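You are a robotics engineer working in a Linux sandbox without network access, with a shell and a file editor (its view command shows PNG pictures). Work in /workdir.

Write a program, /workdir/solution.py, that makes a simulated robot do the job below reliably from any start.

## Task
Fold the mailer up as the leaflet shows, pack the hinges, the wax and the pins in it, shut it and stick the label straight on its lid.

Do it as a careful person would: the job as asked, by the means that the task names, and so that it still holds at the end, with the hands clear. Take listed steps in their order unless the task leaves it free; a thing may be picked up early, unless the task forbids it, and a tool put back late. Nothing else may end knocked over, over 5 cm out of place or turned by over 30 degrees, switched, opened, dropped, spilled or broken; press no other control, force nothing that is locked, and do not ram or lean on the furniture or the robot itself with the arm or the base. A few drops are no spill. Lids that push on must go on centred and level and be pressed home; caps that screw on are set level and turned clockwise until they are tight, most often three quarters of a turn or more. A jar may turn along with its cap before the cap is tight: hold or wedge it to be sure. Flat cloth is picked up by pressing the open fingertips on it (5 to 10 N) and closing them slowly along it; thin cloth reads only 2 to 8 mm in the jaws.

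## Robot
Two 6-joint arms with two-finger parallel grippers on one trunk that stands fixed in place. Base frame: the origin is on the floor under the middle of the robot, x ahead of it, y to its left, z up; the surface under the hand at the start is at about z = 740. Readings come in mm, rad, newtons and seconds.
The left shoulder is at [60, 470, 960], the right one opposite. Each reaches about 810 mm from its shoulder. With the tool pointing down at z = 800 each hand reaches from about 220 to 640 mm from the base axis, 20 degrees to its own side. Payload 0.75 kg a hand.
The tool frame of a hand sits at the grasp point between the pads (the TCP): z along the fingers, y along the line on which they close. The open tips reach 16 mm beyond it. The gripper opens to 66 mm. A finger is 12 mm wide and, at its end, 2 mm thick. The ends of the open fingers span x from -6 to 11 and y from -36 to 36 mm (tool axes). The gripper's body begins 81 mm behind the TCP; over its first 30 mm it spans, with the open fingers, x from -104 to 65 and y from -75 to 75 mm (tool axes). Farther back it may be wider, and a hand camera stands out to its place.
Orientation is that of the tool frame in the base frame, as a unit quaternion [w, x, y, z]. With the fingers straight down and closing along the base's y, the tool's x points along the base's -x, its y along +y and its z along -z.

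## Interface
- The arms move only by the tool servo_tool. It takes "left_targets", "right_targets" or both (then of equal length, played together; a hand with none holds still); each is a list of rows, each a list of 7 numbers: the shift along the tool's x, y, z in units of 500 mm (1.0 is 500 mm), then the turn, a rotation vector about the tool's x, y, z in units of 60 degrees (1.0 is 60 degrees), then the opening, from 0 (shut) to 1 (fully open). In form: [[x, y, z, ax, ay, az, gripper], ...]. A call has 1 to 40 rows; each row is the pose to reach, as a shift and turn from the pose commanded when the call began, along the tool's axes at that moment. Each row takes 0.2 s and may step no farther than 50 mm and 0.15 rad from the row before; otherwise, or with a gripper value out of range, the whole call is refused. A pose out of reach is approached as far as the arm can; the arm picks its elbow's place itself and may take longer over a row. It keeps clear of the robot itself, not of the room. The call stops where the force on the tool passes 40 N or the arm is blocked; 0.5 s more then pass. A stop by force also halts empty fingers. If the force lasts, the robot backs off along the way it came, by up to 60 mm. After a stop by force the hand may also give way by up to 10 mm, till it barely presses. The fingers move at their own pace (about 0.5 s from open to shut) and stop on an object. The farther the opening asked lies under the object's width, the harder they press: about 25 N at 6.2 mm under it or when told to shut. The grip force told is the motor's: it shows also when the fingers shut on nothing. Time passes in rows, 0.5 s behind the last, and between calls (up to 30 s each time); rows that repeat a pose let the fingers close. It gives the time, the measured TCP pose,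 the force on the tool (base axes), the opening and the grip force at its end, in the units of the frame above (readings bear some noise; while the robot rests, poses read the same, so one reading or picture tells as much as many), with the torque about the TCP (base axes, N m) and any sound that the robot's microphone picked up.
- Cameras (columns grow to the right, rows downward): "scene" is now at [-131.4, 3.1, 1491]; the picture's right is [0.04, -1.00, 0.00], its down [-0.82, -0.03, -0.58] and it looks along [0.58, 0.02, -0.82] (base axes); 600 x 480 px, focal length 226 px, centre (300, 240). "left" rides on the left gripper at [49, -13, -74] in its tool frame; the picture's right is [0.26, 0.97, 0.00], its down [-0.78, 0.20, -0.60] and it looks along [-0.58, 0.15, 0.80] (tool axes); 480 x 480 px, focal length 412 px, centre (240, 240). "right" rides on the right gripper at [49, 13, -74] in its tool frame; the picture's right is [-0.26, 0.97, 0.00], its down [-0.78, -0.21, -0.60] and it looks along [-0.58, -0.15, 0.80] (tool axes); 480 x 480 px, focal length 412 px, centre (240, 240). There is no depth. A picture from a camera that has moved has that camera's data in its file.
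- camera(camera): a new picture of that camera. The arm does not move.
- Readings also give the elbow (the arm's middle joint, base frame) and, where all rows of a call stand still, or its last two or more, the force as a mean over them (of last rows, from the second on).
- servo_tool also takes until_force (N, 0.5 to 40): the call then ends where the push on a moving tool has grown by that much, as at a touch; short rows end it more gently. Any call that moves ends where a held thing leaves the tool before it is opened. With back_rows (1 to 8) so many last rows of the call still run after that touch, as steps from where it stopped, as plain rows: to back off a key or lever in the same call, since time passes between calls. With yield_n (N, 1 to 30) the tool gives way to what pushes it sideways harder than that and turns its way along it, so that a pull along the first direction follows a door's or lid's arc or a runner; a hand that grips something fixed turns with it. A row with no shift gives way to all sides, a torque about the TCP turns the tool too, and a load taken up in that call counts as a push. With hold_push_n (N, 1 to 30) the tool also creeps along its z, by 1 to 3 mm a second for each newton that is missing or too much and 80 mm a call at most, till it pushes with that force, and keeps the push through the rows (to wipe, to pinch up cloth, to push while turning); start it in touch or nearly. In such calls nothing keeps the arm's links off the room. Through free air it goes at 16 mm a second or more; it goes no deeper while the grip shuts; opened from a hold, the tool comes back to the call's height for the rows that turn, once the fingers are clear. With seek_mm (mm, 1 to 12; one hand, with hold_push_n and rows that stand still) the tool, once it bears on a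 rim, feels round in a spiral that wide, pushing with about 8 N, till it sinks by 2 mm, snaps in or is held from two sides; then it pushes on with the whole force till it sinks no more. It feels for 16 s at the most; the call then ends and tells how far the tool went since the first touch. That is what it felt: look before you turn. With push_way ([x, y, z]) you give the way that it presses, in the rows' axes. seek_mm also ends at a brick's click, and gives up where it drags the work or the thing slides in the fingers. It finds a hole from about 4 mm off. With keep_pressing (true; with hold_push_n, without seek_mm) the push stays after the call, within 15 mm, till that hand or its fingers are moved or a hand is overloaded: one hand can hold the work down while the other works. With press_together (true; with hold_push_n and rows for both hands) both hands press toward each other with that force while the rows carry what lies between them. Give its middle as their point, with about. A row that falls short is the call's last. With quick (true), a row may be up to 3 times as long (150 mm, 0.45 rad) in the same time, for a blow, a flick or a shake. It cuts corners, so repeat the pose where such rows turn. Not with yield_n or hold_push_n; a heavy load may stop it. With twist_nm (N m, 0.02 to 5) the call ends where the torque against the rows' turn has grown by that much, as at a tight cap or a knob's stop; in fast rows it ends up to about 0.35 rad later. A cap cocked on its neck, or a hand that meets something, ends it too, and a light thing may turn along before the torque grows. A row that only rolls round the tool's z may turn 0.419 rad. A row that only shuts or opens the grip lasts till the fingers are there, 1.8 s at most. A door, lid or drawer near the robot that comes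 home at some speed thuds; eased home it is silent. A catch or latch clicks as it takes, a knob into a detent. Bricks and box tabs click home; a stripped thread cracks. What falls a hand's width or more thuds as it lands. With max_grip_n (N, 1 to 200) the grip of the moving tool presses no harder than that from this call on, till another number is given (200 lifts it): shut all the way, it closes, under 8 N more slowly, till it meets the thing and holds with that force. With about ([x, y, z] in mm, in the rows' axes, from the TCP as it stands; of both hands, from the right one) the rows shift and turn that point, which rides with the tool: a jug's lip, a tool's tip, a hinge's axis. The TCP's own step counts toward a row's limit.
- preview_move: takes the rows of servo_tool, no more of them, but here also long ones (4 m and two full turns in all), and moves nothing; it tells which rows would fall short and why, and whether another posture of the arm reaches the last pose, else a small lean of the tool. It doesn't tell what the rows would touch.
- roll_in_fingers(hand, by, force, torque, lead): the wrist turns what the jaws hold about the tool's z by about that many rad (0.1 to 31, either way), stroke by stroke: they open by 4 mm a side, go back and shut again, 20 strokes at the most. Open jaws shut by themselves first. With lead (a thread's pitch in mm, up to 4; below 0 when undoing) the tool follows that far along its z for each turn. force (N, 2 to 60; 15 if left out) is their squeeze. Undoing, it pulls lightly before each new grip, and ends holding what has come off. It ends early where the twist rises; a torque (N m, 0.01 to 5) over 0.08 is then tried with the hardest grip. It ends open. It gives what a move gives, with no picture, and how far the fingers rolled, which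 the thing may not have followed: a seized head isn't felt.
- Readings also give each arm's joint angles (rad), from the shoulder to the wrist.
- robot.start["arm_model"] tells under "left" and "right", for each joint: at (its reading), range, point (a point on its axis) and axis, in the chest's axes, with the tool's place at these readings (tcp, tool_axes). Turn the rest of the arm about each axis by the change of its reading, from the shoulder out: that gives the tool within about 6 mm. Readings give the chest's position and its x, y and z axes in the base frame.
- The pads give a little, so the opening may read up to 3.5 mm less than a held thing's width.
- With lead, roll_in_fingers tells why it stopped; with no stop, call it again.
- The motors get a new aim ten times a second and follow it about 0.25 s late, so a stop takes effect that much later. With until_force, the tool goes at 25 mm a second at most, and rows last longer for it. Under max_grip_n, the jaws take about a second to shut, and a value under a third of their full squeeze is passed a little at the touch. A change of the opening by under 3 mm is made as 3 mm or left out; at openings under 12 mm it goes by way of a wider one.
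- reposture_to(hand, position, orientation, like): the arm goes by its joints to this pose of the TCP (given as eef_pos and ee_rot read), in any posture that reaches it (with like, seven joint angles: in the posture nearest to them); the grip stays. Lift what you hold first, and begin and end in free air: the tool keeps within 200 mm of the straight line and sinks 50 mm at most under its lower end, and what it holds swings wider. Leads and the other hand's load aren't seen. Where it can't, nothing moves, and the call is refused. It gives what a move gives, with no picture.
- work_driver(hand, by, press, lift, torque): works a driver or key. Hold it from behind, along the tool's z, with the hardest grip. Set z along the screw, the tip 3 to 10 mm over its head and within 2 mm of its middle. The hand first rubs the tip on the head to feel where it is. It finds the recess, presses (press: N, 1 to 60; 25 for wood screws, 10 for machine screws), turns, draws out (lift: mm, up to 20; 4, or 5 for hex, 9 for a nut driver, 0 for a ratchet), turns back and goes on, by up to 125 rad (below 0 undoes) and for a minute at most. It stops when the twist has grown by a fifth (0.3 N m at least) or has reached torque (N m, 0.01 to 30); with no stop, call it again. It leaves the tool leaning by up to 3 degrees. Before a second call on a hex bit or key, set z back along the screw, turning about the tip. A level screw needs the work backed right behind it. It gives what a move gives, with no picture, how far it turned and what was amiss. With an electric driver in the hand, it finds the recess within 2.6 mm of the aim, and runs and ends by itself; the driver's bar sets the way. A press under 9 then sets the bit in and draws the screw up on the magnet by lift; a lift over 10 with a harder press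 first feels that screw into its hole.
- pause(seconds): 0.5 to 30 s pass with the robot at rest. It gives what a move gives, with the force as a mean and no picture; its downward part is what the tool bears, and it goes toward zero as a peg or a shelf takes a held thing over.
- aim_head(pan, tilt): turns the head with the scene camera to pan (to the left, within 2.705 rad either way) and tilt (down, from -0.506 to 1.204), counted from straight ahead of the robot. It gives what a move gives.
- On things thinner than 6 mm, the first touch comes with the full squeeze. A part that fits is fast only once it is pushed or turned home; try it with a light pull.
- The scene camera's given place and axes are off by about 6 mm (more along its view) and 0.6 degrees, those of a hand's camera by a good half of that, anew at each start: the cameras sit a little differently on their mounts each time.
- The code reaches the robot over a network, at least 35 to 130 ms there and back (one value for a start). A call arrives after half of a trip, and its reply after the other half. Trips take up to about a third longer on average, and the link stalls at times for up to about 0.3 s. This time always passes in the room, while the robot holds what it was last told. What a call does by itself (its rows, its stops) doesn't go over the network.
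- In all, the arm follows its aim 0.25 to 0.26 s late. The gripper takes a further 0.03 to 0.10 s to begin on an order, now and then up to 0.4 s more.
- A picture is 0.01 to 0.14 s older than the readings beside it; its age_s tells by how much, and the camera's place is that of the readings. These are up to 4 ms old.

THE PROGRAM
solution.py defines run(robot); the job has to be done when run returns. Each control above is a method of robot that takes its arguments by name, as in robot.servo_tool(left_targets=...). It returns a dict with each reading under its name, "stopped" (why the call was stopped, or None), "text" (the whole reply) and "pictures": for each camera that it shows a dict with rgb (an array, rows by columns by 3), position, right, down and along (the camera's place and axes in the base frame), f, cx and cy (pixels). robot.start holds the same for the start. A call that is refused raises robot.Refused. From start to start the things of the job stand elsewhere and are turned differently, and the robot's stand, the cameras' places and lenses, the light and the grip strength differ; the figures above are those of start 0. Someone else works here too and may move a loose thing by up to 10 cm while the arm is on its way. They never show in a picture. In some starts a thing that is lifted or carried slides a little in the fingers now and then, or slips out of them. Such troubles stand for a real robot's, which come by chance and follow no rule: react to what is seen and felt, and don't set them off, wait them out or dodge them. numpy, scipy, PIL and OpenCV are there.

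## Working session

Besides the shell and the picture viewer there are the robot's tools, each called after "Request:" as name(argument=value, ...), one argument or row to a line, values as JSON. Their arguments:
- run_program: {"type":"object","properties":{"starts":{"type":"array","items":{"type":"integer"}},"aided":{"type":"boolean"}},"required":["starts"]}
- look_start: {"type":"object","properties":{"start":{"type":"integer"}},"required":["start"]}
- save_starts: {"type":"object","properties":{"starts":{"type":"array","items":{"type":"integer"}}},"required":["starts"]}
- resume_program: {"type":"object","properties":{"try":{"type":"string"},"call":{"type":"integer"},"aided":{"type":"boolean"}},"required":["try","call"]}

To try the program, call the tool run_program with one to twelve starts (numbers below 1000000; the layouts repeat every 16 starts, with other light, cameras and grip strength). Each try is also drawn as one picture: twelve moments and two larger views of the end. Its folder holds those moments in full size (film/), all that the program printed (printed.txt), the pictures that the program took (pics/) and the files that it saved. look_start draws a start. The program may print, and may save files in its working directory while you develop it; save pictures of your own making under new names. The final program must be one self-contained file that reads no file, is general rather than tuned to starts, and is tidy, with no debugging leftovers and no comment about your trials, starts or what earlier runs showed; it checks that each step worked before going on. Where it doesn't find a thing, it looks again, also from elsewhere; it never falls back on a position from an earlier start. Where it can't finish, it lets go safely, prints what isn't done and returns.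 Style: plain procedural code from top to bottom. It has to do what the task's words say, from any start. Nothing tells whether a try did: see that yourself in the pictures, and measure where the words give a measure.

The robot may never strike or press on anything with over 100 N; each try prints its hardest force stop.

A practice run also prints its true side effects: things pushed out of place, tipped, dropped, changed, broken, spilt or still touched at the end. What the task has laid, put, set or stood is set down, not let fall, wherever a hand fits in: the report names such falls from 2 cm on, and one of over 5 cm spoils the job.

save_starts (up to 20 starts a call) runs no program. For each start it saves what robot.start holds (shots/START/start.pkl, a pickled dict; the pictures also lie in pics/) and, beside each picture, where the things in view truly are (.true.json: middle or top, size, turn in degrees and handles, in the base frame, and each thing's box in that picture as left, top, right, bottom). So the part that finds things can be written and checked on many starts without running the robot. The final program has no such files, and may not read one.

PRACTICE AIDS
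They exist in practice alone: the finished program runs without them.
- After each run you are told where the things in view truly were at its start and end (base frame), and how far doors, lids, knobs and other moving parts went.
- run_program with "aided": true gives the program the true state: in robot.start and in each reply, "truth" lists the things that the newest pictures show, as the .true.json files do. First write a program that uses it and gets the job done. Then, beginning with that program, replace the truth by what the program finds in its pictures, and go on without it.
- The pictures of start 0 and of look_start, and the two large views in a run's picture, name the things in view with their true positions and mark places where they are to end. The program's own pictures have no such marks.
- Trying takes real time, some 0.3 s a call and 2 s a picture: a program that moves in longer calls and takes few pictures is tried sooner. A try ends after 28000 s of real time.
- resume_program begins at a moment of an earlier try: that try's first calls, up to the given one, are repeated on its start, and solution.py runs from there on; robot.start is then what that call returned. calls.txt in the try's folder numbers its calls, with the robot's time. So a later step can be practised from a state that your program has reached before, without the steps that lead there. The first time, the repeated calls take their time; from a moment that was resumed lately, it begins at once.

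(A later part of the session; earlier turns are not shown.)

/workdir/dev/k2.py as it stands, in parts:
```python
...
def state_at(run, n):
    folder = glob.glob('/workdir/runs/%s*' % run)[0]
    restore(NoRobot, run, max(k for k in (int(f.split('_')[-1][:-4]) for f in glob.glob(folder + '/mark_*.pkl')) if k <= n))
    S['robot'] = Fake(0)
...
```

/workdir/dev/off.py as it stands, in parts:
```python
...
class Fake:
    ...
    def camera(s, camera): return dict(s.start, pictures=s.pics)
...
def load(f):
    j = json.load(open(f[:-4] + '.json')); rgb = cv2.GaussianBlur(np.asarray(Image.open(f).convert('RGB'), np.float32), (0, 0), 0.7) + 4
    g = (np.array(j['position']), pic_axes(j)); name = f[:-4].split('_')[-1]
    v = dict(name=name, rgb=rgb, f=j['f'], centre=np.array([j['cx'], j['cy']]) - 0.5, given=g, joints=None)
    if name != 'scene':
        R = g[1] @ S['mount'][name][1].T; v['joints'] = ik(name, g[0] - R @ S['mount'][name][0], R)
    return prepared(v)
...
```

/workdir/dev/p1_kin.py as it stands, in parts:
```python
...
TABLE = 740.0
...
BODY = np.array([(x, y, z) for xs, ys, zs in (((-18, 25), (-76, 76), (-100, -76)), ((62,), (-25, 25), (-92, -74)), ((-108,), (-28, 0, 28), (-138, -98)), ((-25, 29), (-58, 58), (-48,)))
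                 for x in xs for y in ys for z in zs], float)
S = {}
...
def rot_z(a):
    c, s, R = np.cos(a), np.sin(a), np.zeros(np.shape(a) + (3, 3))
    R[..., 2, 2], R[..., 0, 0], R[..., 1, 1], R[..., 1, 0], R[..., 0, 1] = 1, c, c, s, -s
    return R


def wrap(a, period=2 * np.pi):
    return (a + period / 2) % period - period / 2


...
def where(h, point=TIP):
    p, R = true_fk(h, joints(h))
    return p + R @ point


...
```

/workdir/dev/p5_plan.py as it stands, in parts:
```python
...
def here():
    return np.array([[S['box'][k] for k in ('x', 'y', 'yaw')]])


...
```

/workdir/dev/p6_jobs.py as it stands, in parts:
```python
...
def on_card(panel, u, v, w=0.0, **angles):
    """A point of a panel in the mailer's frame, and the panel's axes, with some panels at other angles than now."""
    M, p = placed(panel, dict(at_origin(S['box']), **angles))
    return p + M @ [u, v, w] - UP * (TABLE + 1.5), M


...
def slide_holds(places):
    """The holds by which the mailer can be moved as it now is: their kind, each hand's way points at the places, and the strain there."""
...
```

```bash
cd /workdir; cat dev/dbg.py; cat dev/t1.py; cat dev/k2.py | head -40; ls runs | tail -40 | tr '\n' ' '
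```

```text
import pickle, time, traceback
np.set_printoptions(precision=1, suppress=True, linewidth=250)
NAMES = {'front wall': 'front', 'back wall': 'back', 'lid': 'lid', 'tuck flap': 'tuck'}
for a_, b_ in (('left ', '-'), ('right ', '+')):
    NAMES.update({a_ + k: v + b_ for k, v in {'front ear': 'front ear', 'back ear': 'back ear', 'outer wall': 'outer', 'wall top': 'top', 'inner wall': 'inner', 'lid wing': 'wing'}.items()})
D = dict(depth=0, t0=time.time(), peek=True, sync=True, nv=0)
def log(*a):
    with open('log.txt', 'a') as f: print('%4d' % getattr(S.get('robot'), 'n', 0), ' ' * D['depth'], *a, file=f)
def note(reply):
    S.setdefault('T', {}).update({t['name']: t for t in reply.get('truth', [])})
    if reply.get('truth'):
        S['fresh'] = {t['name'] for t in reply['truth']}; S.setdefault('age', {}).update({t['name']: getattr(S.get('robot'), 'n', 0) for t in reply['truth']})
def true_box():
    T = S.get('T', {}); box = dict(S['box'], **{k: T['mailer ' + n]['now'] for n, k in NAMES.items() if 'mailer ' + n in T})
    m, age = T.get('mailer'), S.get('age', {})
    if m and min(age.get('mailer %s wall top' % k, 0) for k in ('left', 'right')) > age.get('mailer', 0) and box['outer-'] > 80 and box['outer+'] > 80:
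        a, b = (np.array(T['mailer %s wall top' % k]['centre'][:2]) for k in ('left', 'right'))
        m = dict(centre=(a + b) / 2, yaw=np.degrees(np.arctan2(*(b - a)[::-1])), tilt=0)
    if m: box.update(x=m['centre'][0], y=m['centre'][1], yaw=np.radians(m['yaw']), tilt=m['tilt'])
    return box
def fresh(k, within=6):
    return any(v == k and S['robot'].n - S.get('age', {}).get('mailer ' + n, -99) <= within for n, v in NAMES.items())
def sync():
    if D['sync']: S['box'].update({k: v for k, v in true_box().items() if k in PANELS and fresh(k)})
def truth(cam='scene'):
    S['robot'].camera(camera=cam)
SHORT = lambda k: k.replace('front ', 'f').replace('back ', 'b').replace('outer', 'o').replace('inner', 'i').replace('top', 't').replace('wing', 'w').replace('ear', 'e')
def state(b=None):
    t = b is None; b = b or true_box()
    return '(%.0f %.0f %.0f%s) ' % (b['x'], b['y'], np.degrees(wrap(b['yaw'])), ' t%d' % b['tilt'] if b.get('tilt') else '') + ' '.join('%s%s%.0f' % (SHORT(k), ':' if not t or fresh(k) else '?', b[k]) for k in PANELS if abs(b[k]) > 3.5 and not (k[-1] in '+-' and k[:4] != 'wing' and b['outer' + k[-1]] > 85 and b['inner' + k[-1]] > 84 and k[:5] != 'inner'))
def brief(h, tag='', pt=TIP):
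    p, R = aimed(h); M = rot_z(S['box']['yaw'])
    log(tag, h[0], 'e', np.round(M.T @ (where(h, pt) - p - R @ pt)).astype(int), 'F', np.round(M.T @ np.array(S['reply'][h + '_force'])).astype(int), 'g', round(S['reply'][h + '_gripper_width']), round(S['reply'][h + '_gripper_force']), state())
class Counted:
    def __init__(self, robot, n): self.robot, self.n, self.start, self.Refused = robot, n, robot.start, robot.Refused
    def __getattr__(self, name):
        def call(**k):
            try: r = getattr(self.robot, name)(**k)
            except self.Refused as e: log('REFUSED', e); raise
            self.n += 1
            note(r)
            if name == 'camera': D['raw'] = r['pictures'][k['camera']]['rgb']
            snd = [x for x in r['text'].split('\n') if 'sound' in x or 'click' in x or 'heard' in x or 'short by' in x]
            if snd or r.get('stopped'): log('!', r.get('stopped'), str(snd)[:160])
            return r
        return call
def mark(name):
    pickle.dump((S['robot'].n, {k: v for k, v in S.items() if k not in ('robot', 'reply', 'heights', 'bulk', 'table', 'free')}, {k: S[k].astype(np.int16) for k in ('heights', 'bulk', 'table', 'free') if k in S}), __import__('gzip').open('mark_%d.pkl' % S['robot'].n, 'wb'))
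def restore(robot, run, n):
    import glob, gzip
    folder = glob.glob('/workdir/runs/%s*' % run)[0]
    k = max(k for k in (int(f.split('_')[-1][:-4]) for f in glob.glob(folder + '/mark_*.pkl')) if k <= n)
    _, s, m = pickle.load(gzip.open(folder + '/mark_%d.pkl' % k, 'rb'))
    S.update(s, robot=Counted(robot, n), reply=getattr(robot, 'start', None)); S.update({k: v.astype(np.float32 if k in ('heights', 'bulk') else np.uint8) for k, v in m.items()})
    S.setdefault('fast', []); S.setdefault('bumped', False); S.setdefault('label_grip', None); S.setdefault('bent', {h: np.zeros(6) for h in HANDS})
    if k < n:
        S['box'].update(pickle.load(open(folder + '/views_%04d.pkl' % n, 'rb'))['got'])
        for h in HANDS if S['reply'] else (): take_stock(h)
def shot(h, name, box=None):
    v = look(h); im = np.ascontiguousarray(np.asarray(v['raw'], np.uint8)[..., ::-1])
    for k, sh in SHAPES.items():
        R, p = placed(k, box); P = np.c_[sh, np.zeros(len(sh))] @ R.T + p
        for a, b in zip(P, np.roll(P, -1, 0)):
            L = np.linspace(a, b, 12); L = L[(L - v['eye']) @ v['axes'][:, 2] > 15]
            if len(L) > 1: cv2.polylines(im, [np.round(project(v, L).clip(-3000, 3000) * 16).astype(np.int32)], False, (0, 0, 255), 1, cv2.LINE_AA, 4)
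    for g in HANDS:
        for s in (-1, 1): cv2.circle(im, tuple(np.round(project(v, where(g, TIP + [0, s * S['reply'][g + '_gripper_width'] / 2, 0])).clip(-3000, 3000)).astype(int).tolist()), 3, (255, 255, 0), 1)
    cv2.putText(im, name, (5, 20), 0, 0.6, (255, 0, 0), 2); cv2.imwrite('shot_%04d.png' % S['robot'].n, im)
    return v
def lab():
    L = S['T'].get('label'); b = true_box()
    return L and ('label' + '?' * ('label' not in S['fresh']), rot_z(-b['yaw']) @ (np.array(L['centre']) - [b['x'], b['y'], TABLE]), round(wrap(L['yaw'] - np.degrees(b['yaw']), 360)), L['tilt'])
def hook(name, before=None, after=None, nest=True):
    f = globals()[name]
    def g(*a, **k):
        if before: before(*a, **k)
        D['depth'] += nest
        try: r = f(*a, **k)
        except (Failed, Bumped) as e: log('X', name, e); raise
        finally: D['depth'] -= nest
        if after: after(r, *a, **k)
        return r
    globals()[name] = g
def _step(name):
    def before(*a, **k): mark(name); log(name.upper(), *[x for x in a if isinstance(x, (str, list))], 't=%d' % (time.time() - D['t0']))
    hook(name, before)
for n_ in 'calibrate clear_table pinch_up fold_back fold_front fold_ear square_up roll_side pack fold_wing fold_tuck tuck_in press_lid stick_label tack_label press_label back_out'.split(): _step(n_)
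def _look(view, name): view['raw'] = D.get('raw')
hook('look', after=_look)
def _premeasure(views, guesses): D['prior'] = dict(S['box']); D['guesses'] = [dict(g) for g in guesses]
def _measured(ok, views, guesses):
    b, box = true_box(), S['box']; D['nv'] += 1
    keep = [dict({k: v[k] for k in ('name', 'f', 'centre', 'given', 'joints', 'eye', 'axes')}, jpg=cv2.imencode('.jpg', np.asarray(v['raw'], np.uint8), [cv2.IMWRITE_JPEG_QUALITY, 95])[1]) for v in views]
    pickle.dump(dict(views=keep, prior=D['prior'], guesses=D['guesses'], fast=S['fast'], true=b, fresh=[k for k in PANELS if fresh(k)], cal=S['cal'], mount=S['mount'], items=S['items'], got=dict(box)), open('views_%04d.pkl' % S['robot'].n, 'wb'))
    off = ' '.join('%s%+.0f' % (SHORT(k), box[k] - b[k]) for k in PANELS if fresh(k) and k not in locked(box) and abs(box[k] - b[k]) > 5)
    log('seen' if ok else 'UNSEEN', views[0]['name'][0], np.array([box['x'] - b['x'], box['y'] - b['y'], np.degrees(wrap(box['yaw'] - b['yaw']))]), len(views), state() if S.get('T') else state(box), off and '| ' + off)
hook('make_out', _premeasure, _measured)
hook('route', after=lambda r, *a: log('route', len(r), r[-1] * [1, 1, 57.3]))
def _plan(r, path, f):
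    if not r: return log('no hold')
    n = len(next(iter(r[2].values()))); log('slide', r[1], r[0], *[h[0] for h in r[2]], '%d/%d' % (n, len(path)), path[n - 1] * [1, 1, 57.3])
hook('plan_slide', after=_plan)
hook('drag', after=lambda r, ways: log('  end', *[x for h in ways for x in (np.round(where(h, ways[h][0][4]) - aimed(h)[0] - aimed(h)[1] @ ways[h][0][4]), np.round(S['push'][h]), np.round(S['reply'][h + '_force']))]))
hook('choose', after=lambda r, job: log('by', r[0], '%.2f' % job_strain(job, here())[0]))
hook('adjust', after=lambda r, learn: D.update(misfit=r) if learn else None)
hook('calibrate', after=lambda r, h: log('cal %.2f' % D['misfit'], [sum(f['name'] == h for f in p['fits']) for p in S['places']], np.degrees(S['cal'][h][:6]), S['cal'][h][6:9], S['cal'][h][12:15]), nest=False)
def _item(r, name):
    t = S['T'].get(name); log('item', name, r[0][:2], r[1][2], t and (r[0][:2] - t['centre'][:2], round(wrap(np.degrees(r[0][2]) - t['yaw'], 180)), t['foot_top_z'], t['tilt']), in_box_frame(item_corners(*r)).mean(0)[:2] if in_mailer(r) else '')
hook('find_item', after=_item)
hook('item_in', after=lambda r, view, name: r[1] > 2.5 and log('item?', name, round(r[1], 1)))
hook('shift_item', lambda name, item, grasp, stops, target: log('shift', name, '%.2f %.2f' % (ease(grasp), ease(target)), target[0], *[in_box_frame(s[0]).round() for s in stops]))
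hook('jaws', after=lambda r, h, w, *a: w == 0 and log('grip', h[0], r, S['reply'][h + '_gripper_force']))
def _stroke(r, h, points, *a):
    if D['peek'] and S.get('T'): truth()
    brief(h, 'stroke %.0fN' % np.linalg.norm(S['push'][h]), points[-1][4])
hook('stroke', after=_stroke)
def _label(r):
    L = S['T'].get('label'); log('label', S['label'] * [1, 1, 57.3], L and (S['label'][:2] - L['centre'][:2], round(wrap(np.degrees(S['label'][2]) - L['yaw'], 360), 1)), len(S['label_grips']))
hook('find_label', after=_label)
hook('peel_label', lambda grip: log('peel', grip, S['label_grips'][grip]))
hook('label_error', after=lambda r, c: log('label off', rot_z(-S['box']['yaw']) @ r[0], round(r[1], 1), lab()))
hook('snap', after=lambda r, *a: r[1] < 0.6 and log('snap share', r[1]))
_run, _begin = run, begin
def begin(robot):
    _begin(robot); note(robot.start)
def run(robot):
    try: _run(Counted(robot, 0))
    except Exception: log('CRASH', traceback.format_exc()[-900:]); print('crash')
    log('END t=%d' % (time.time() - D['t0']), state() if S.get('T') else '', lab() if S.get('T') else '')
def go_on(robot, options):
    """options: (try, call, keyword of the line of run to begin with)"""
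    import glob
    for name, n, word in options:
        line = open(glob.glob('/workdir/runs/%s*' % name)[0] + '/calls.txt').read().split('\n')[n - 1].split()
        if abs(float(line[1]) - robot.start['t']) < 0.3: break
    else: raise Exception('no such moment %s' % robot.start['t'])
    robot.start['pictures'] = dict(pickle.load(open('/workdir/shots/0/start.pkl', 'rb'))['pictures'], **robot.start.get('pictures', {}))
    restore(robot, name, n); note(robot.start); log('RESUME', name, n)
    src = open('/workdir/dev/p99_run.py').read(); body = src[src.index('    try:'):].split('\n')
    k = next(i for i, l in enumerate(body) if word in l)
    try: exec('if 1:\n' + '\n'.join(body[:1] + body[k:]), dict(globals(), robot=robot))
    except Exception: log(traceback.format_exc()); raise
    log('END t=%d' % (time.time() - D['t0']), state() if S.get('T') else '', lab() if S.get('T') else '')
_work = work
def work(what, left, action, tries=4, needed=True):
    return _work(what, left, action, min(tries, len(left()) + D.get('spare', 9)), needed)
WATCH = {'roll_side': 'helper', 'fold_wing': 'scene', 'fold_tuck': 'scene', 'tuck_in': 'scene', 'press_lid': 'scene'}
def _watching(name):
    f = globals()[name]
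    def g(*a):
        D['watch'] = name; D['hand'] = None
        try: return f(*a)
        finally: D['watch'] = None
    globals()[name] = g
for n_ in WATCH: _watching(n_)
def _quiet(name):
    f = globals()[name]
    def g(*a, **k):
        w, D['watch'] = D.get('watch'), None
        try: return f(*a, **k)
        finally: D['watch'] = w
    globals()[name] = g
for n_ in 'bring locate lift_flaps take_up lift_off travel press_on draw_back back_out settle'.split(): _quiet(n_)
hook('choose', after=lambda r, job: D.update(hand=r[0]), nest=False)
def _watch(tag):
    if not (D.get('watch') and D.get('hand') and S.get('T')): return
    h = D['hand']; before = true_box()
    truth(other(h) if WATCH[D['watch']] == 'helper' else 'scene')
    b = true_box(); M, o = placed('floor'); out = []
    for g in (h, other(h)):
        if where(g)[2] < TABLE + 260: out += [g[0], np.round(M.T @ (where(g) - o)).astype(int), np.round(M.T @ (where(g) - aimed(g)[0] - aimed(g)[1] @ TIP)).astype(int), 'F', np.round(M.T @ np.array(S['reply'][g + '_force'])).astype(int), 'g%.0f/%.0f' % (S['reply'][g + '_gripper_width'], S['reply'][g + '_gripper_force'])]
    keys = [k for k in PANELS if (k[:3] in ('out', 'top', 'inn') and 3 < b['outer' + k[-1]]) == (D['watch'] == 'roll_side') and (k[:3] in ('out', 'top', 'inn')) == (D['watch'] == 'roll_side') and 'ear' not in k and k not in ('front', 'back') and fresh(k, 0)]
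    log('w', tag, *out, '|', np.round(M.T @ [b['x'] - S['box']['x'], b['y'] - S['box']['y'], 0])[:2].astype(int), round(np.degrees(wrap(b['yaw'] - S['box']['yaw']))), *['%s%.0f' % (SHORT(k), b[k]) for k in keys])
hook('together', after=lambda r, *a: D.get('watch') != 'roll_side' and _watch('t'), nest=False)
hook('move', after=lambda r, *a, **k: _watch('m'), nest=False)
hook('jaws', after=lambda r, *a: _watch('j'), nest=False)
def note_pinch(level, card, table, w): log('pinch level %.1f card %.1f table %.1f w %.1f g %.1f' % (level, card - TABLE, table - TABLE, w, S['reply'][D.get('by') + '_gripper_force']), np.round(S['reply'][D.get('by') + '_force']))
hook('choose', after=lambda r, job: D.update(by=r[0]), nest=False)
def _pj(r, h, w, *a):
    if D.get('in_pinch') and a == (10,): log('pinch w %.1f g %.1f' % (r, S['reply'][h + '_gripper_force']), np.round(S['reply'][h + '_force']), 'z %.1f' % (where(h)[2] - TABLE))
hook('jaws', after=_pj, nest=False)
hook('pinch_up', lambda *a: D.update(in_pinch=True), lambda *a: D.update(in_pinch=False), nest=False)
D['spare'] = 2
_pack = pack
def pack(name):
    try: _pack(name)
    except Failed: pass
def _col(r, h):
    if D.get('dab') and S.get('T'):
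        truth(); b = true_box(); log('dab', np.round([b['x'], b['y'], np.degrees(b['yaw'])], 1), lab())
hook('settle', after=lambda r, h, *a: _col(r, h), nest=False)
hook('press_label', lambda: D.update(dab=True), lambda r: D.update(dab=False), nest=False)
def _tk(r, *a, **k):
    if D.get('tack') and S.get('T'):
        truth(); log('tack', a[0][0], np.round(placed('floor')[0].T @ (where(a[0]) - placed('floor')[1])), lab())
hook('move', after=_tk, nest=False)
hook('tack_label', lambda g: D.update(tack=True), lambda r, g: D.update(tack=False), nest=False)
import sys
exec(open('/workdir/dev/off.py').read())
np.set_printoptions(precision=2, suppress=True)
def state_at(run, n):
    folder = glob.glob('/workdir/runs/%s*' % run)[0]
    restore(NoRobot, run, max(k for k in (int(f.split('_')[-1][:-4]) for f in glob.glob(folder + '/mark_*.pkl')) if k <= n))
    S['robot'] = Fake(0)
def holds_here():
    return [(k[0], ''.join(h[0] for h in hs), round(float(s[0]), 2)) for k, hs, s in slide_holds(here()) if s[0] < 1.3]
if __name__ == '__main__':
  tiles = []
  for run, n in (('117_start32', 190), ('117_start42', 187), ('117_start40', 447), ('117_start36', 760), ('117_start38', 861)):
    state_at(run, n); print(run, here(), {k: round(v) for k, v in S['box'].items() if abs(v) > 2 and k in PANELS}); print('  ', holds_here())
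    im = np.dstack([S['heights'].clip(0, 100) * 2.5, S['bulk'].clip(0, 100) * 2.5, S['table'] * 120]).astype(np.uint8).copy(); draw(im, S['box'], (255, 255, 255)); tiles.append(im[::-1, ::-1])
    if run[-2:] in ('36', '38'): print('  roll', job_strain(roll_job('+'), GRID[::1, ::2, ::2].reshape(-1, 3)).min())
  montage(tiles, 3)
119_start46 119_start47 119_start48 119_start49 119_start52 119_start54 119_start56 119_start57 119_start58 119_start59 120_start36 120_start38 120_start44 120_start45 120_start48 120_start49 120_start54 120_start57 120_start60 120_start61 120_start62 120_start9 121_start38 121_start44 121_start48 121_start49 121_start54 121_start57 122_start61 122_start63 122_start65 122_start66 122_start67 122_start68 122_start69 122_start71 122_start72 122_start73 122_start74 122_start75 
```

```bash
cd /workdir; cat dev/sim.py; cat dev/ed.py; cat dev/l7.py; cat dev/est.py | head -30
```

```text
import sys, time, pickle, json, glob, gzip, os
exec(open('/workdir/final.py').read())
exec(open('/workdir/dev/off.py').read().replace("exec(open('/workdir/solution.py').read())", ''))
np.set_printoptions(precision=0, suppress=True)
real_map, real_look, rc, rp = map_things, look, choose, plan_slide
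for seed in map(int, sys.argv[1:] or range(16)):
    n = seed % 16; t0 = time.time(); map_things, look = real_map, real_look; rng = np.random.default_rng(seed)
    fake_heights(n); T = S['T']; H = S['heights']
    S['heights'] = H * ((H > 40) | (MAP_Y > 470)); S['bulk'] = np.maximum(S['heights'], cv2.dilate(S['heights'] * (S['heights'] > 40), disk(5)))
    S['label'] = np.r_[T['label']['centre'][:2], np.radians(T['label']['yaw'])]
    folders = sorted(f for f in glob.glob('/workdir/runs/1[1-9]*_start*') if int(f.split('start')[-1]) % 16 == n and int(f.split('/')[-1][:3]) >= 117 and os.path.exists(f + '/log.txt') and 'PINCH_UP' in open(f + '/log.txt').read() and 'RESUME' not in open(f + '/log.txt').read())
    if folders:
        k = int(next(l for l in open(folders[0] + '/log.txt') if 'PINCH_UP' in l).split()[0])
        _, s, m = pickle.load(gzip.open(folders[0] + '/mark_%d.pkl' % k, 'rb'))
        S.update({k: v.astype(np.float32 if k in ('heights', 'bulk') else np.uint8) for k, v in m.items()}); S['items'] = s['items']
        if seed >= 16 or 1: S['cal'] = s['cal']
    if seed >= 16:
        for _ in range(500):
            S['box'].update(x=rng.uniform(290, 470), y=rng.uniform(-10, 215), yaw=rng.uniform(-np.pi, np.pi))
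            if crowding(here())[0] == 0: break
    out = ['(%.0f,%.0f,%.0f)' % tuple(here()[0] * [1, 1, 57.3])]; S['trained'] = ['left']
    def nop(*a, **k): return True
    for f in 'park look map_things move travel settle wait press_on lift_off stroke follow together find_item peel_label lay_label back_out'.split(): globals()[f] = nop
    def locate(*a):
        x = rng.normal(size=3) * ((7, 7, 0.05) if sys._getframe(1).f_code.co_name == 'slide' else (3, 3, 0.015))
        for k, d in zip(('x', 'y', 'yaw'), x): S['box'][k] += d
    S['reply'] = dict(S['reply'], left_gripper_force=9, right_gripper_force=9)
    def jaws(*a): S['clicks'] += 2; return 0
    def where(h, point=TIP): return S['last'][h][0] + S['last'][h][1] @ point
    def move(h, *points, **k): S.setdefault('last', {})[h] = points[-1]; return True
    def aimed(h): return S['last'][h][:2]
    def choose(job):
        r = rc(job); out.append('%s%s%.0f' % (sys._getframe(1 + (sys._getframe(1).f_code.co_name == 'take_up')).f_code.co_name.replace('fold_', '')[:3], r[0][0].upper(), 10 * job_strain(job, here())[0])); return r
    def plan_slide(path, f):
        r = rp(path, f)
        if not r: out.append('NOHOLD'); return r
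        n = len(next(iter(r[2].values()))); worst = slide_holds(path[:n])[r[0]][2].max()
        out.append('%s%s%s(%.0f,%.0f,%.0f)' % (r[1][0], '!' * int(worst > 0.99) + '!' * int(worst > 1.08), '>' if n == len(path) else '~', *(path[n - 1] * [1, 1, 57.3]))); return r
    try:
        nv = len(blank_views('right')[0]); label = S.pop('label')
        if nv < 100: bring([middle_job()], [[pinch_ways('tuck')], back_job()]); out.append('v%d' % len(blank_views('right')[0]))
        S['trained'].append('right'); S['label'] = label; S['label_grips'] = label_grips()
        fold_back(0); S['box'].update({'tuck': 20., 'back ear-': -14., 'back ear+': -14., 'back': 83., 'lid': -32.}); locate(); fold_front(0); locate(); lift_flaps('inner-', 'inner+')
        work('ear', lambda: under(65, 'back ear-', 'front ear-', 'back ear+', 'front ear+'), fold_ear, 10)
        work('roll', unrolled, roll_side, 7)
        work('wing', lambda: under(79, 'wing-', 'wing+'), fold_wing, 6)
        bring([pack_job()], [tuck_job(), shut_job(), label_job()]); out.append('pack')
        S['items'] = {k: (np.r_[spot('floor', SLOTS[k], 0)[:2], S['box']['yaw'] + np.pi / 2, 0], ITEMS[k]) for k in ITEMS}
        fold_tuck(0); locate(); tuck_in(0); locate(); press_lid(); locate(); bring([label_job()]); out.append('lab%.0f' % (10 * job_strain(label_job(), here())[0])); press_label()
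    except Failed as e: out.append('FAILED %s' % e)
    print(seed, '%.0fs' % (time.time() - t0), sum('(' in o for o in out) - 1, ' '.join(out), flush=True)
def edit(name, pairs):
    s = open('/workdir/dev/' + name).read()
    for a, b in pairs:
        if isinstance(a, tuple):
            i = s.index(a[0]); j = s.index(a[1], i) if a[1] else len(s); s = s[:i] + b + s[j:]
        else:
            assert a in s, (name, a); s = s.replace(a, b)
    open('/workdir/dev/' + name, 'w').write(s)
exec(open('/workdir/dev/k2.py').read().split("if __name__")[0])
def log(*a): pass
for run in sys.argv[1:]:
    L = open('/workdir/runs/%s/log.txt' % run).read().split('\n')
    n = [int(l.split()[0]) for l in L if 'FOLD_TUCK' in l][0]; state_at(run, n)
    S['label_grips'] = label_grips()
    places = GRID.reshape(-1, 3); places = places[(places[:, 1] < 200)]
    places = places[np.concatenate([crowding(p) for p in np.array_split(places, 20)]) < 100]
    a = job_strain(tuck_job(), places); places, a = places[a < 1], a[a < 1]
    b = job_strain(shut_job(), places); places, a, b = places[b < 1], a[b < 1], b[b < 1]
    c = job_strain(label_job(), places); w = np.max([a, b, c], 0)
    print(run, (S['label'] * [1, 1, 57.3]).round(), list(S['label_grips']), (w < 0.93).sum())
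    for k in w.argsort()[:8]: print('  ', (places[k] * [1, 1, 57.3]).round(), a[k].round(2), b[k].round(2), c[k].round(2), [job_strain(shut_job(l, t), places[k:k + 1]).round(2)[0] for l, t in ((3, 58), (0, 50), (10, 70), (-5, 60))])
import os; os.environ['OMP_NUM_THREADS'] = os.environ['OPENBLAS_NUM_THREADS'] = '1'
import sys, glob, pickle, gzip, time
src = ''.join(open(f).read() for f in sorted(glob.glob('/workdir/dev/p[0-9]*_*.py'), key=lambda f: f.split('/')[-1].replace('_', '0 ')))
PAR = dict(cap=0.12, blur=0.7, g0=0.25, c=0.25, lam=0.4, mu=3.0, sig=8, prior=15, firm=40, loose=4, cam=1.5, w=0.25)
exec(src); exec(open('/workdir/dev/off.py').read().replace("exec(open('/workdir/solution.py').read())", ''))
cv2.setNumThreads(1); np.set_printoptions(precision=1, suppress=True, linewidth=200)
begin(Fake(0))
SHORT = lambda k: k.replace('front ', 'f').replace('back ', 'b').replace('outer', 'o').replace('inner', 'i').replace('top', 't').replace('wing', 'w').replace('ear', 'e')
def case(f):
    d = pickle.load(open(f, 'rb')); folder = os.path.dirname(f); n = int(f[-8:-4])
    marks = sorted(int(x.split('_')[-1][:-4]) for x in glob.glob(folder + '/mark_*.pkl'))
    s = pickle.load(gzip.open(folder + '/mark_%d.pkl' % max([m for m in marks if m <= n] or marks[:1]), 'rb'))[1]
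    S.update(green=s['green'], warmth=s['warmth'], cal=d['cal'], mount=d['mount'], items=d['items'], places=[], box=dict(d['prior']))
    views = [prepared(dict(v, rgb=cv2.GaussianBlur(cv2.imdecode(v['jpg'], 1).astype(np.float32), (0, 0), 0.7) + 4)) for v in d['views']]
    return d, views
```

```bash
cd /workdir; cat > dev/a1.py <<'EOF'
exec(open('/workdir/dev/k2.py').read().split("if __name__")[0])
import re
def log(*a): pass
def lid_gap(p, R, places):
    body = (p[:, None] + BODY @ R.swapaxes(1, 2) - np.c_[places[:, :2], np.full(len(places), TABLE + 1.5)][:, None]) @ rot_z(places[:, 2])
    foot, M = on_card('lid', 0, 109)
    return np.where(np.abs(body[..., 0]) > 160, 99, (body - foot) @ M[:, 2]).min(1)
for f in sorted(glob.glob('/workdir/runs/11[79]_start*/log.txt') + glob.glob('/workdir/runs/122_start*/log.txt')):
    L = open(f).read().split('\n'); last = None
    for i, l in enumerate(L):
        if ' seen ' in l: last = l
        if 'slide pins' in l and last and re.search(r'back[:?](\d+)', last) and int(re.search(r'back[:?](\d+)', last).group(1)) > 20:
            n = int(last.split()[0]); folder = os.path.dirname(f)
            try: got = pickle.load(open(folder + '/views_%04d.pkl' % n, 'rb'))['got']
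            except Exception as e: print(f, n, 'no views'); continue
            state_at(folder.split('/')[-1], n); S['box'] = got
            num = int(l.split('pins')[1].split()[0]); goal = np.array([float(x) for x in l.split('[')[1].rstrip(']').split()]) / [1, 1, 57.3]
            start = here()[0]; goal[2] = start[2] + wrap(goal[2] - start[2]); path = np.linspace(start, goal, 5)
            kind, hands, st = slide_holds(path)[num]
            nxt = next(x for x in L[i:] if 'seen' in x.lower())
            print(folder.split('/')[-1], n, (start * [1, 1, 57.3]).round(), (goal * [1, 1, 57.3]).round(), 'back %d lid %d' % (got['back'], got['lid']), {h[0]: lid_gap(*hands[h][:2], path).round().tolist() for h in hands}, '|', nxt.split(']')[1][:60])
EOF
python dev/a1.py; grep -n "slide pins" -B3 -A6 runs/122_start68/log.txt | tail -30 | cut -c1-180
```

```text
20- 174  FOLD_BACK ['back'] t=409
21- 174   PINCH_UP ['tuck'] t=409
22- 177    route 5 [410.   15.   22.5]
23: 177    slide pins 11 l r 3/5 [410.   15.    7.5]
24- 193      end [-11.   1.  -1.] [ -2.  -2. -16.] [-3.  4. 14.] [-5.  5. -3.] [  3.   6. -12.] [-0. -3.  8.]
25- 201    seen l [-2.8 -1.  -0.5] 3 (407 14 7)  | w++10
26- 204    route 3 [410.   15.   22.5]
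27: 204    slide pins 29 l r 3/3 [410.   15.   22.5]
28- 217      end [-10.   1.  -1.] [ -2.  -0. -15.] [-4.  4. 19.] [ 12. -15.  -2.] [  3.  -0. -15.] [-2. -4. 14.]
29- 225    seen l [-2.7 -1.  -0.1] 3 (413 14 23)  | w++7
30- 225    by left 0.46
31- 242    pinch w 56.4 g 8.1 [ 4. -4. 26.] z 0.6
32- 252   seen l [-3.8 -1.3 -0.9] 3 (415 13 24) tuck:22 
33- 252   by left 0.66
--
41- 308    grip l 1.9 30.8
42- 322    seen l [-2.3 -3.1 -0.1] 3 (380 76 -82) back:81 lid:-27 tuck:20 be-:-9 be+:-9 
43- 325    route 7 [ 365.    90.  -127.5]
44: 325    slide pins 0 l r 6/7 [ 380.   75. -120.]
45- 341      end [ 6.  4. -1.] [ 1. -0. -9.] [4. 0. 6.] [-10.   3.  -4.] [  0.   4. -10.] [-3. -3.  0.]
46- 349    UNSEEN l [ 18. -23. -17.] 3 (362 98 -103 t58) back:75 lid:-27 tuck:20 be-:-6 be+:-6 | back+7
47- 358    UNSEEN l [94. -7. -5.] 3 (362 98 -103 t58) back:75 lid:-27 tuck:20 be-:-6 be+:-6 | back+7
48- 365    UNSEEN l [  69.7  -14.2 -179.9] 2 (362 98 -103 t58) back:75 lid:-27 tuck:20 be-:-6 be+?-6 | back+7
49- 373    UNSEEN l [ 68.9 -14.8 180. ] 3 (362 98 -103 t58) back:75 lid:-27 tuck:20 be-:-6 be+:-6 | back+7
50- 373    X pinch_up the mailer cannot be seen well enoughTraceback (most recent call last):
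  File "/workdir/dev/a1.py", line 13, in <module>
    n = int(last.split()[0]); folder = os.path.dirname(f)
                                       ^^
NameError: name 'os' is not defined. Did you forget to import 'os'?
```

```bash
cd /workdir; sed -i 's/^import re$/import re, os/' dev/a1.py; python dev/a1.py
```

```text
119_start44 332 [377.  74. -82.] [ 380.   75. -120.] back 85 lid -33 {'l': [28.0, 31.0, 31.0, 28.0, 29.0], 'r': [36.0, 32.0, 30.0, 31.0, 24.0]} |  3 (389 79 -115) back:81 lid:-35 tuck:22 be-:-27 be+:-27 
119_start44 412 [ 394.   73. -116.] [ 395.   45. -135.] back 80 lid -36 {'l': [43.0, 48.0, 53.0, 58.0, 59.0], 'r': [35.0, 26.0, 24.0, 23.0, 22.0]} |  2 (396 45 -134) front:19 back:78 lid:-35 tuck:22 be-:-27 be
119_start45 332 [360.  59. -90.] [ 365.   60. -112.] back 84 lid -32 {'l': [30.0, 32.0, 33.0, 31.0, 29.0], 'r': [31.0, 30.0, 30.0, 30.0, 30.0]} |  2 (369 64 -109) back:80 lid:-32 tuck:22 be-:-18 be+:-18 | t
119_start45 381 [ 370.   64. -110.] [ 380.   45. -120.] back 81 lid -34 {'l': [37.0, 36.0, 36.0, 39.0, 43.0], 'r': [33.0, 33.0, 30.0, 29.0, 28.0]} |  3 (386 42 -118) front:20 back:78 lid:-32 tuck:22 be-:-18 be
119_start47 320 [358.  60. -90.] [ 365.   60. -112.] back 87 lid -38 {'l': [27.0, 29.0, 32.0, 31.0, 29.0], 'r': [29.0, 27.0, 27.0, 27.0, 27.0]} |  3 (369 63 -110) back:83 lid:-37 tuck:23 be-:-28 be+:-28 
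119_start48 326 [360.  60. -90.] [ 365.   60. -112.] back 81 lid -29 {'l': [32.0, 34.0, 34.0, 32.0, 30.0], 'r': [34.0, 32.0, 32.0, 32.0, 32.0]} |  3 (364 57 -111) back:78 lid:-30 tuck:20 be-:-14 be+:-14 
119_start52 310 [361.  55. -82.] [ 365.   60. -113.] back 81 lid -31 {'l': [30.0, 32.0, 35.0, 34.0, 32.0], 'r': [36.0, 33.0, 32.0, 32.0, 31.0]} |  3 (375 60 -108) back:78 lid:-31 tuck:20 be-:-16 be+:-16 
119_start52 337 [ 371.   60. -108.] [ 380.   60. -120.] back 77 lid -30 {'l': [40.0, 40.0, 39.0, 40.0, 43.0], 'r': [35.0, 36.0, 33.0, 31.0, 30.0]} |  3 (384 63 -120) back:77 lid:-31 tuck:20 be-:-16 be+?-16 | w
119_start54 351 [402. 105. -83.] [ 395.  105. -120.] back 85 lid -34 {'l': [29.0, 33.0, 29.0, 28.0, 29.0], 'r': [39.0, 34.0, 32.0, 32.0, 22.0]} |  3 (412 104 -112) back:80 lid:-34 tuck:20 be-:-26 be+:-26 
119_start56 372 [451. 164. -75.] [ 455.  195. -112.] back 80 lid -29 {'l': [33.0, 35.0, 32.0, 32.0, 33.0], 'r': [91.0, 91.0, 44.0, 40.0, 38.0]} |  3 (450 202 -109) back:76 lid:-28 tuck:21 be-:-10 be+:-10 
119_start56 423 [ 461.  193. -111.] [ 470.   15. -150.] back 76 lid -30 {'l': [44.0, 54.0, 62.0, 63.0, 64.0], 'r': [42.0, 41.0, 23.0, 22.0, 22.0]} |  2 (483 30 -144) front:20 back:73 lid:-29 tuck:21 be-:-10 be
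119_start57 307 [368.  86. -90.] [ 380.   90. -120.] back 82 lid -29 {'l': [33.0, 34.0, 31.0, 30.0, 31.0], 'r': [35.0, 34.0, 33.0, 34.0, 26.0]} |  3 (387 91 -118) back:77 lid:-30 tuck:18 be-:-12 be+:-12 
119_start58 280 [395. 104. -90.] [ 395.  105. -120.] back 85 lid -34 {'l': [32.0, 31.0, 29.0, 29.0, 30.0], 'r': [35.0, 33.0, 32.0, 32.0, 22.0]} |  3 (400 110 -116) back:80 lid:-33 tuck:23 be-:-19 be+:-19 
119_start59 252 [363.  87. -90.] [ 380.   90. -120.] back 86 lid -37 {'l': [29.0, 33.0, 31.0, 30.0, 31.0], 'r': [31.0, 30.0, 30.0, 30.0, 21.0]} |  3 (386 93 -115) back:80 lid:-36 tuck:22 be-:-23 be+:-23 
122_start61 289 [361.  58. -83.] [ 365.   60. -112.] back 82 lid -30 {'l': [30.0, 32.0, 35.0, 33.0, 31.0], 'r': [36.0, 33.0, 32.0, 32.0, 31.0]} |  3 (368 61 -109) back:77 lid:-31 tuck:21 be-:-13 be+:-13 
122_start61 335 [ 370.   60. -110.] [ 380.   45. -120.] back 77 lid -32 {'l': [42.0, 42.0, 42.0, 45.0, 48.0], 'r': [35.0, 35.0, 32.0, 31.0, 30.0]} |  3 (378 41 -121) front:20 back:76 lid:-31 tuck:21 be-:-13 be
122_start63 323 [362.  60. -82.] [ 365.   60. -112.] back 84 lid -33 {'l': [28.0, 30.0, 33.0, 31.0, 29.0], 'r': [35.0, 31.0, 30.0, 30.0, 29.0]} |  3 (374 63 -110) back:80 lid:-33 tuck:19 be-:-22 be+:-22 
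122_start63 395 [ 372.   59. -113.] [ 380.   60. -120.] back 79 lid -34 {'l': [40.0, 40.0, 40.0, 42.0, 44.0], 'r': [34.0, 31.0, 30.0, 29.0, 28.0]} |  3 (384 65 -121) front:24 back:79 lid:-34 tuck:19 be-:-22 be
122_start67 315 [372.  74. -83.] [ 380.   75. -120.] back 85 lid -34 {'l': [27.0, 30.0, 30.0, 28.0, 28.0], 'r': [35.0, 31.0, 30.0, 30.0, 23.0]} |  3 (381 83 -112) back:82 lid:-35 tuck:18 be-:-31 be+:-31 
122_start67 388 [ 389.   74. -115.] [ 395.   60. -135.] back 80 lid -34 {'l': [39.0, 43.0, 49.0, 54.0, 57.0], 'r': [35.0, 27.0, 25.0, 23.0, 21.0]} |  3 (385 65 -133) front:18 back:79 lid:-35 tuck:18 be-:-31 be
122_start68 322 [378.  73. -82.] [ 380.   75. -120.] back 81 lid -27 {'l': [30.0, 34.0, 31.0, 28.0, 29.0], 'r': [39.0, 35.0, 33.0, 34.0, 27.0]} |  3 (362 98 -103 t58) back:75 lid:-27 tuck:20 be-:-6 be+:-6 |
122_start69 316 [396. 104. -83.] [ 395.  105. -120.] back 83 lid -31 {'l': [30.0, 34.0, 30.0, 29.0, 31.0], 'r': [41.0, 36.0, 34.0, 34.0, 24.0]} |  3 (405 110 -116) back:79 lid:-31 tuck:20 be-:-19 be+:-19 
122_start69 367 [ 399.  104. -117.] [ 410.   45. -142.] back 79 lid -32 {'l': [39.0, 46.0, 53.0, 59.0, 59.0], 'r': [37.0, 25.0, 23.0, 22.0, 21.0]} |  3 (414 49 -142) front:18 back:77 lid:-32 tuck:20 be-:-19 be
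122_start71 330 [361.  58. -90.] [ 365.   60. -113.] back 81 lid -31 {'l': [32.0, 34.0, 37.0, 34.0, 33.0], 'r': [33.0, 32.0, 32.0, 32.0, 32.0]} |  3 (368 61 -111) back:78 lid:-30 tuck:21 be-:-17 be+:-17 
122_start72 382 [451. 148. -67.] [ 455.  195. -113.] back 81 lid -31 {'l': [30.0, 34.0, 34.0, 33.0, 35.0], 'r': [91.0, 90.0, 45.0, 40.0, 38.0]} |  3 (452 201 -106) back:77 lid:-30 tuck:18 be-:-15 be+:-15 
122_start72 487 [ 473.  186. -109.] [ 470.   15. -150.] back 76 lid -33 {'l': [48.0, 59.0, 61.0, 62.0, 62.0], 'r': [41.0, 40.0, 22.0, 21.0, 21.0]} |  3 (472 31 -146) front:22 back:76 lid:-30 tuck:18 be-:-15 be
122_start73 305 [362.  89. -90.] [ 380.   90. -120.] back 88 lid -37 {'l': [28.0, 31.0, 27.0, 26.0, 28.0], 'r': [30.0, 29.0, 28.0, 29.0, 21.0]} |  3 (392 91 -115) back:82 lid:-36 tuck:20 be-:-31 be+:-31 | w
122_start73 381 [ 390.   89. -117.] [ 395.   60. -135.] back 82 lid -35 {'l': [35.0, 38.0, 45.0, 48.0, 52.0], 'r': [34.0, 24.0, 22.0, 21.0, 20.0]} |  3 (396 59 -135) front:19 back:80 lid:-36 tuck:20 be-:-31 be
122_start74 285 [392. 103. -82.] [ 395.  105. -120.] back 83 lid -32 {'l': [30.0, 34.0, 32.0, 30.0, 32.0], 'r': [41.0, 36.0, 34.0, 34.0, 24.0]} |  3 (400 110 -116) back:78 lid:-31 tuck:22 be-:-17 be+:-17 
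122_start74 336 [ 401.  106. -116.] [ 410.   30. -150.] back 78 lid -31 {'l': [39.0, 48.0, 56.0, 59.0, 58.0], 'r': [37.0, 25.0, 23.0, 21.0, 22.0]} |  3 (414 32 -148) front:11 back:76 lid:-31 tuck:22 be-:-17 be
122_start75 274 [377.  88. -90.] [ 380.   90. -120.] back 84 lid -31 {'l': [31.0, 31.0, 28.0, 27.0, 28.0], 'r': [34.0, 32.0, 32.0, 32.0, 24.0]} |  3 (384 94 -114) back:79 lid:-32 tuck:20 be-:-18 be+:-18 
122_start75 351 [ 391.   90. -117.] [ 395.   60. -135.] back 79 lid -33 {'l': [40.0, 44.0, 50.0, 53.0, 57.0], 'r': [28.0, 26.0, 24.0, 23.0, 22.0]} |  3 (390 62 -134) front:13 back:77 lid:-32 tuck:20 be-:-18 be
```

```bash
cd /workdir; sed -n 322,352p runs/122_start68/calls.txt | cut -c1-260; ls runs/122_start68 | head -30; cat dev/t2.py
```

```text
322 802.4 s camera
323 814.7 s servo_tool
324 817.6 s servo_tool
325 817.7 s camera
326 826.0 s servo_tool
327 826.8 s servo_tool
328 827.5 s servo_tool
329 828.5 s servo_tool
330 830.0 s servo_tool
331 838.3 s servo_tool
332 839.1 s servo_tool
333 839.8 s servo_tool
334 840.6 s servo_tool
335 842.1 s servo_tool
336 844.5 s servo_tool
337 845.5 s servo_tool
338 846.2 s servo_tool
339 847.1 s servo_tool
340 847.9 s servo_tool
341 848.6 s servo_tool
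342 850.8 s servo_tool
343 859.5 s servo_tool
344 867.3 s servo_tool
345 867.4 s camera
346 870.1 s servo_tool
347 870.2 s camera
348 876.6 s servo_tool
349 876.6 s camera
350 887.3 s servo_tool
351 887.3 s camera
352 897.7 s servo_tool
calls.txt
film.png
log.txt
mark_0.pkl
mark_131.pkl
mark_174.pkl
mark_300.pkl
mark_373.pkl
mark_40.pkl
printed.txt
solution.py
views_0174.pkl
views_0201.pkl
views_0225.pkl
views_0252.pkl
views_0300.pkl
views_0322.pkl
views_0349.pkl
views_0358.pkl
views_0365.pkl
views_0373.pkl
D['spare'] = 2
def _col(r, h):
    if D.get('dab') and S.get('T'):
        truth(); b = true_box(); log('dab', np.round([b['x'], b['y'], np.degrees(b['yaw'])], 1), lab())
hook('settle', after=lambda r, h, *a: _col(r, h), nest=False)
hook('press_label', lambda: D.update(dab=True), lambda r: D.update(dab=False), nest=False)
def _tk(r, *a, **k):
    if D.get('tack') and S.get('T'):
        truth(); log('tack', a[0][0], np.round(placed('floor')[0].T @ (where(a[0]) - placed('floor')[1])), lab())
hook('move', after=_tk, nest=False)
hook('tack_label', lambda g: D.update(tack=True), lambda r, g: D.update(tack=False), nest=False)
hook('together', after=lambda r, *a: D.get('watch') == 'roll_side' and (truth(), log('tg', np.round(placed('floor')[0].T @ (where(D['hand']) - placed('floor')[1])), *['%s%.0f' % (SHORT(k), true_box()[k]) for k in PANELS if k[:3] in ('out', 'top', 'inn') and true_box()['outer' + k[-1]] > 2 and fresh(k, 0)])), nest=False)
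def run(robot):
    go_on(robot, [('117_start33', 623, 'a side wall'), ('117_start35', 1296, 'stick_label'), ('117_start34', 1340, 'stick_label'), ('117_start39', 1262, 'stick_label')])
_fw = fold_wing
def fold_wing(*a): raise Failed('enough')
```

```bash
cd /workdir; cat > solution.py <<'EOF'
import numpy as np, cv2
from scipy.spatial.transform import Rotation as Rot
def run(robot):
    def show(tag):
        for cam in ('scene', 'left', 'right'):
            r = robot.camera(camera=cam)
            cv2.imwrite('s_%s_%s.png' % (tag, cam), np.asarray(r['pictures'][cam]['rgb'], np.uint8)[..., ::-1])
            m = [t for t in r['truth'] if t['name'] == 'mailer']
            if m and cam == 'scene': print(tag, m[0]['centre'], m[0]['yaw'], m[0]['tilt'], r['left_eef_pos'], r['right_eef_pos'], r['left_force'], r['right_force'])
        return r
    r = show('0')
    for k in range(1, 4):
        rows = {}
        for h in ('left', 'right'):
            w, x, y, z = r[h + '_ee_rot']; R = Rot.from_quat([x, y, z, w]).as_matrix()
            rows[h + '_targets'] = [[*map(float, R.T @ [0, 0, d] / 500), 0, 0, 0, 0] for d in (15, 33)]
        robot.servo_tool(**rows); r = show(str(k))
EOF
```

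```text
(no output)
```

Request:
resume_program(
  try="122_start68",
  call=341,
  aided=true,
)

```text
start 68: the program crashed; ended at 849 s after 1 calls; force stops 0; side effects: parcel right front ear is still touched; parcel right side is still touched; parcel left side is still touched; picture: runs/123_start68/film.png
truly, at the start (base frame, mm): mailer middle [399.0, -9.0, 741.0], turned -4.0 degrees; hinges middle [354.0, 420.0, 753.0], turned -125.0 degrees; mailer inside top [400.0, -5.0, 743.0], turned -4.0 degrees; wax middle [537.0, 419.0, 750.0], turned 21.0 degrees; pins middle [606.0, 245.0, 752.0], turned -73.0 degrees; label middle [392.0, -232.0, 815.0], turned -113.0 degrees; mailer front wall middle [394.0, -90.0, 741.0], turned to 0.0 degrees (shut 90.0, open 0.0); mailer left front ear middle [276.0, -81.0, 741.0], turned to -0.0 degrees (shut 90.0, open 0.0); mailer left outer wall middle [274.0, 0.0, 741.0], turned to -0.0 degrees (shut 90.0, open 0.0); mailer left wall top middle [243.0, 2.0, 741.0], turned to 0.0 degrees (shut 90.0, open 0.0); mailer back wall middle [405.0, 73.0, 741.0], turned to -0.0 degrees (shut 90.0, open 0.0); mailer left back ear middle [287.0, 79.0, 741.0], turned to 0.0 degrees (shut 90.0, open 0.0); mailer left inner wall middle [213.0, 4.0, 741.0], turned to 0.0 degrees (shut 90.0, open 0.0); label feeder middle [436.0, -251.0, 777.0], turned -113.0 degrees; mailer right front ear middle [512.0, -97.0, 741.0], turned to -0.0 degrees (shut 90.0, open 0.0); mailer tuck flap middle [416.0, 228.0, 741.0], turned to -0.0 degrees (shut 90.0, open 0.0)
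truly, at the end (base frame, mm): mailer middle [388.0, 79.0, 742.0], turned -113.0 degrees; hinges middle [397.0, 622.0, 753.0], turned -180.0 degrees; mailer inside top [392.0, 78.0, 743.0], turned -113.0 degrees; wax middle [515.0, 630.0, 750.0], turned 0.0 degrees; pins middle [398.0, 526.0, 752.0], turned -180.0 degrees; label middle [392.0, -232.0, 815.0], turned -113.0 degrees; mailer left outer wall middle [437.0, 195.0, 741.0], turned to 0.0 degrees (shut 90.0, open 0.0); mailer right front ear middle [268.0, 2.0, 742.0], turned to -0.1 degrees (shut 90.0, open 0.0); mailer right outer wall middle [339.0, -37.0, 742.0], turned to -0.1 degrees (shut 90.0, open 0.0); mailer left inner wall middle [461.0, 252.0, 742.0], turned to 0.0 degrees (shut 90.0, open 0.0); mailer right wall top middle [327.0, -65.0, 742.0], turned to 0.1 degrees (shut 90.0, open 0.0); mailer left back ear middle [493.0, 163.0, 766.0], turned to -9.0 degrees (shut 90.0, open 0.0); mailer left front ear middle [361.0, 220.0, 742.0], turned to 0.2 degrees (shut 90.0, open 0.0); mailer right inner wall middle [315.0, -93.0, 742.0], turned to -0.0 degrees (shut 90.0, open 0.0); mailer front wall middle [313.0, 111.0, 742.0], turned to 0.0 degrees (shut 90.0, open 0.0); mailer left lid wing middle [524.0, 138.0, 835.0], turned to 0.1 degrees (shut 90.0, open 0.0)
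truly, parts that move: mailer front wall turns from 90 (shut) to 0 (open) degrees: 0 at the start, 0 to 0.3 on the way, 0 at the end; mailer left front ear turns from 90 (shut) to 0 (open) degrees: -0 at the start, -0 to 0.2 on the way, 0.2 at the end; mailer left outer wall turns from 90 (shut) to 0 (open) degrees: -0 at the start, -0 to 0.3 on the way, 0 at the end; mailer left wall top turns from 90 (shut) to 0 (open) degrees: 0 at the start, 0 to 0.3 on the way, 0.3 at the end; mailer back wall turns from 90 (shut) to 0 (open) degrees: -0 at the start, -0 to 144.3 on the way, 81 at the end; mailer left back ear turns from 90 (shut) to 0 (open) degrees: 0 at the start, -22.4 to 0 on the way, -9 at the end; mailer left inner wall turns from 90 (shut) to 0 (open) degrees: 0 at the start, 0 to 0 on the way, 0 at the end; mailer right front ear turns from 90 (shut) to 0 (open) degrees: -0 at the start, -0.1 to 0.1 on the way, -0.1 at the end
Traceback (most recent call last):
  File "solution.py", line 11, in run
    r = show('0')
  File "solution.py", line 9, in show
    if m and cam == 'scene': print(tag, m[0]['centre'], m[0]['yaw'], m[0]['tilt'], r['left_eef_pos'], r['right_eef_pos'], r['left_force'], r['right_force'])
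                                                                                   ~^^^^^^^^^^^^^^^^
KeyError: 'left_eef_pos'
```

```bash
cd /workdir; python - <<'EOF'
s = open('solution.py').read()
s = s.replace(", r['left_eef_pos'], r['right_eef_pos'], r['left_force'], r['right_force'])", ")").replace("r = show('0')", "r = robot.start; show('0')").replace("robot.servo_tool(**rows); r = show(str(k))", "r = robot.servo_tool(**rows); print(r['left_eef_pos'], r['right_eef_pos'], r['left_force'], r['right_force']); show(str(k))")
open('solution.py', 'w').write(s)
EOF
```

```text
(no output)
```

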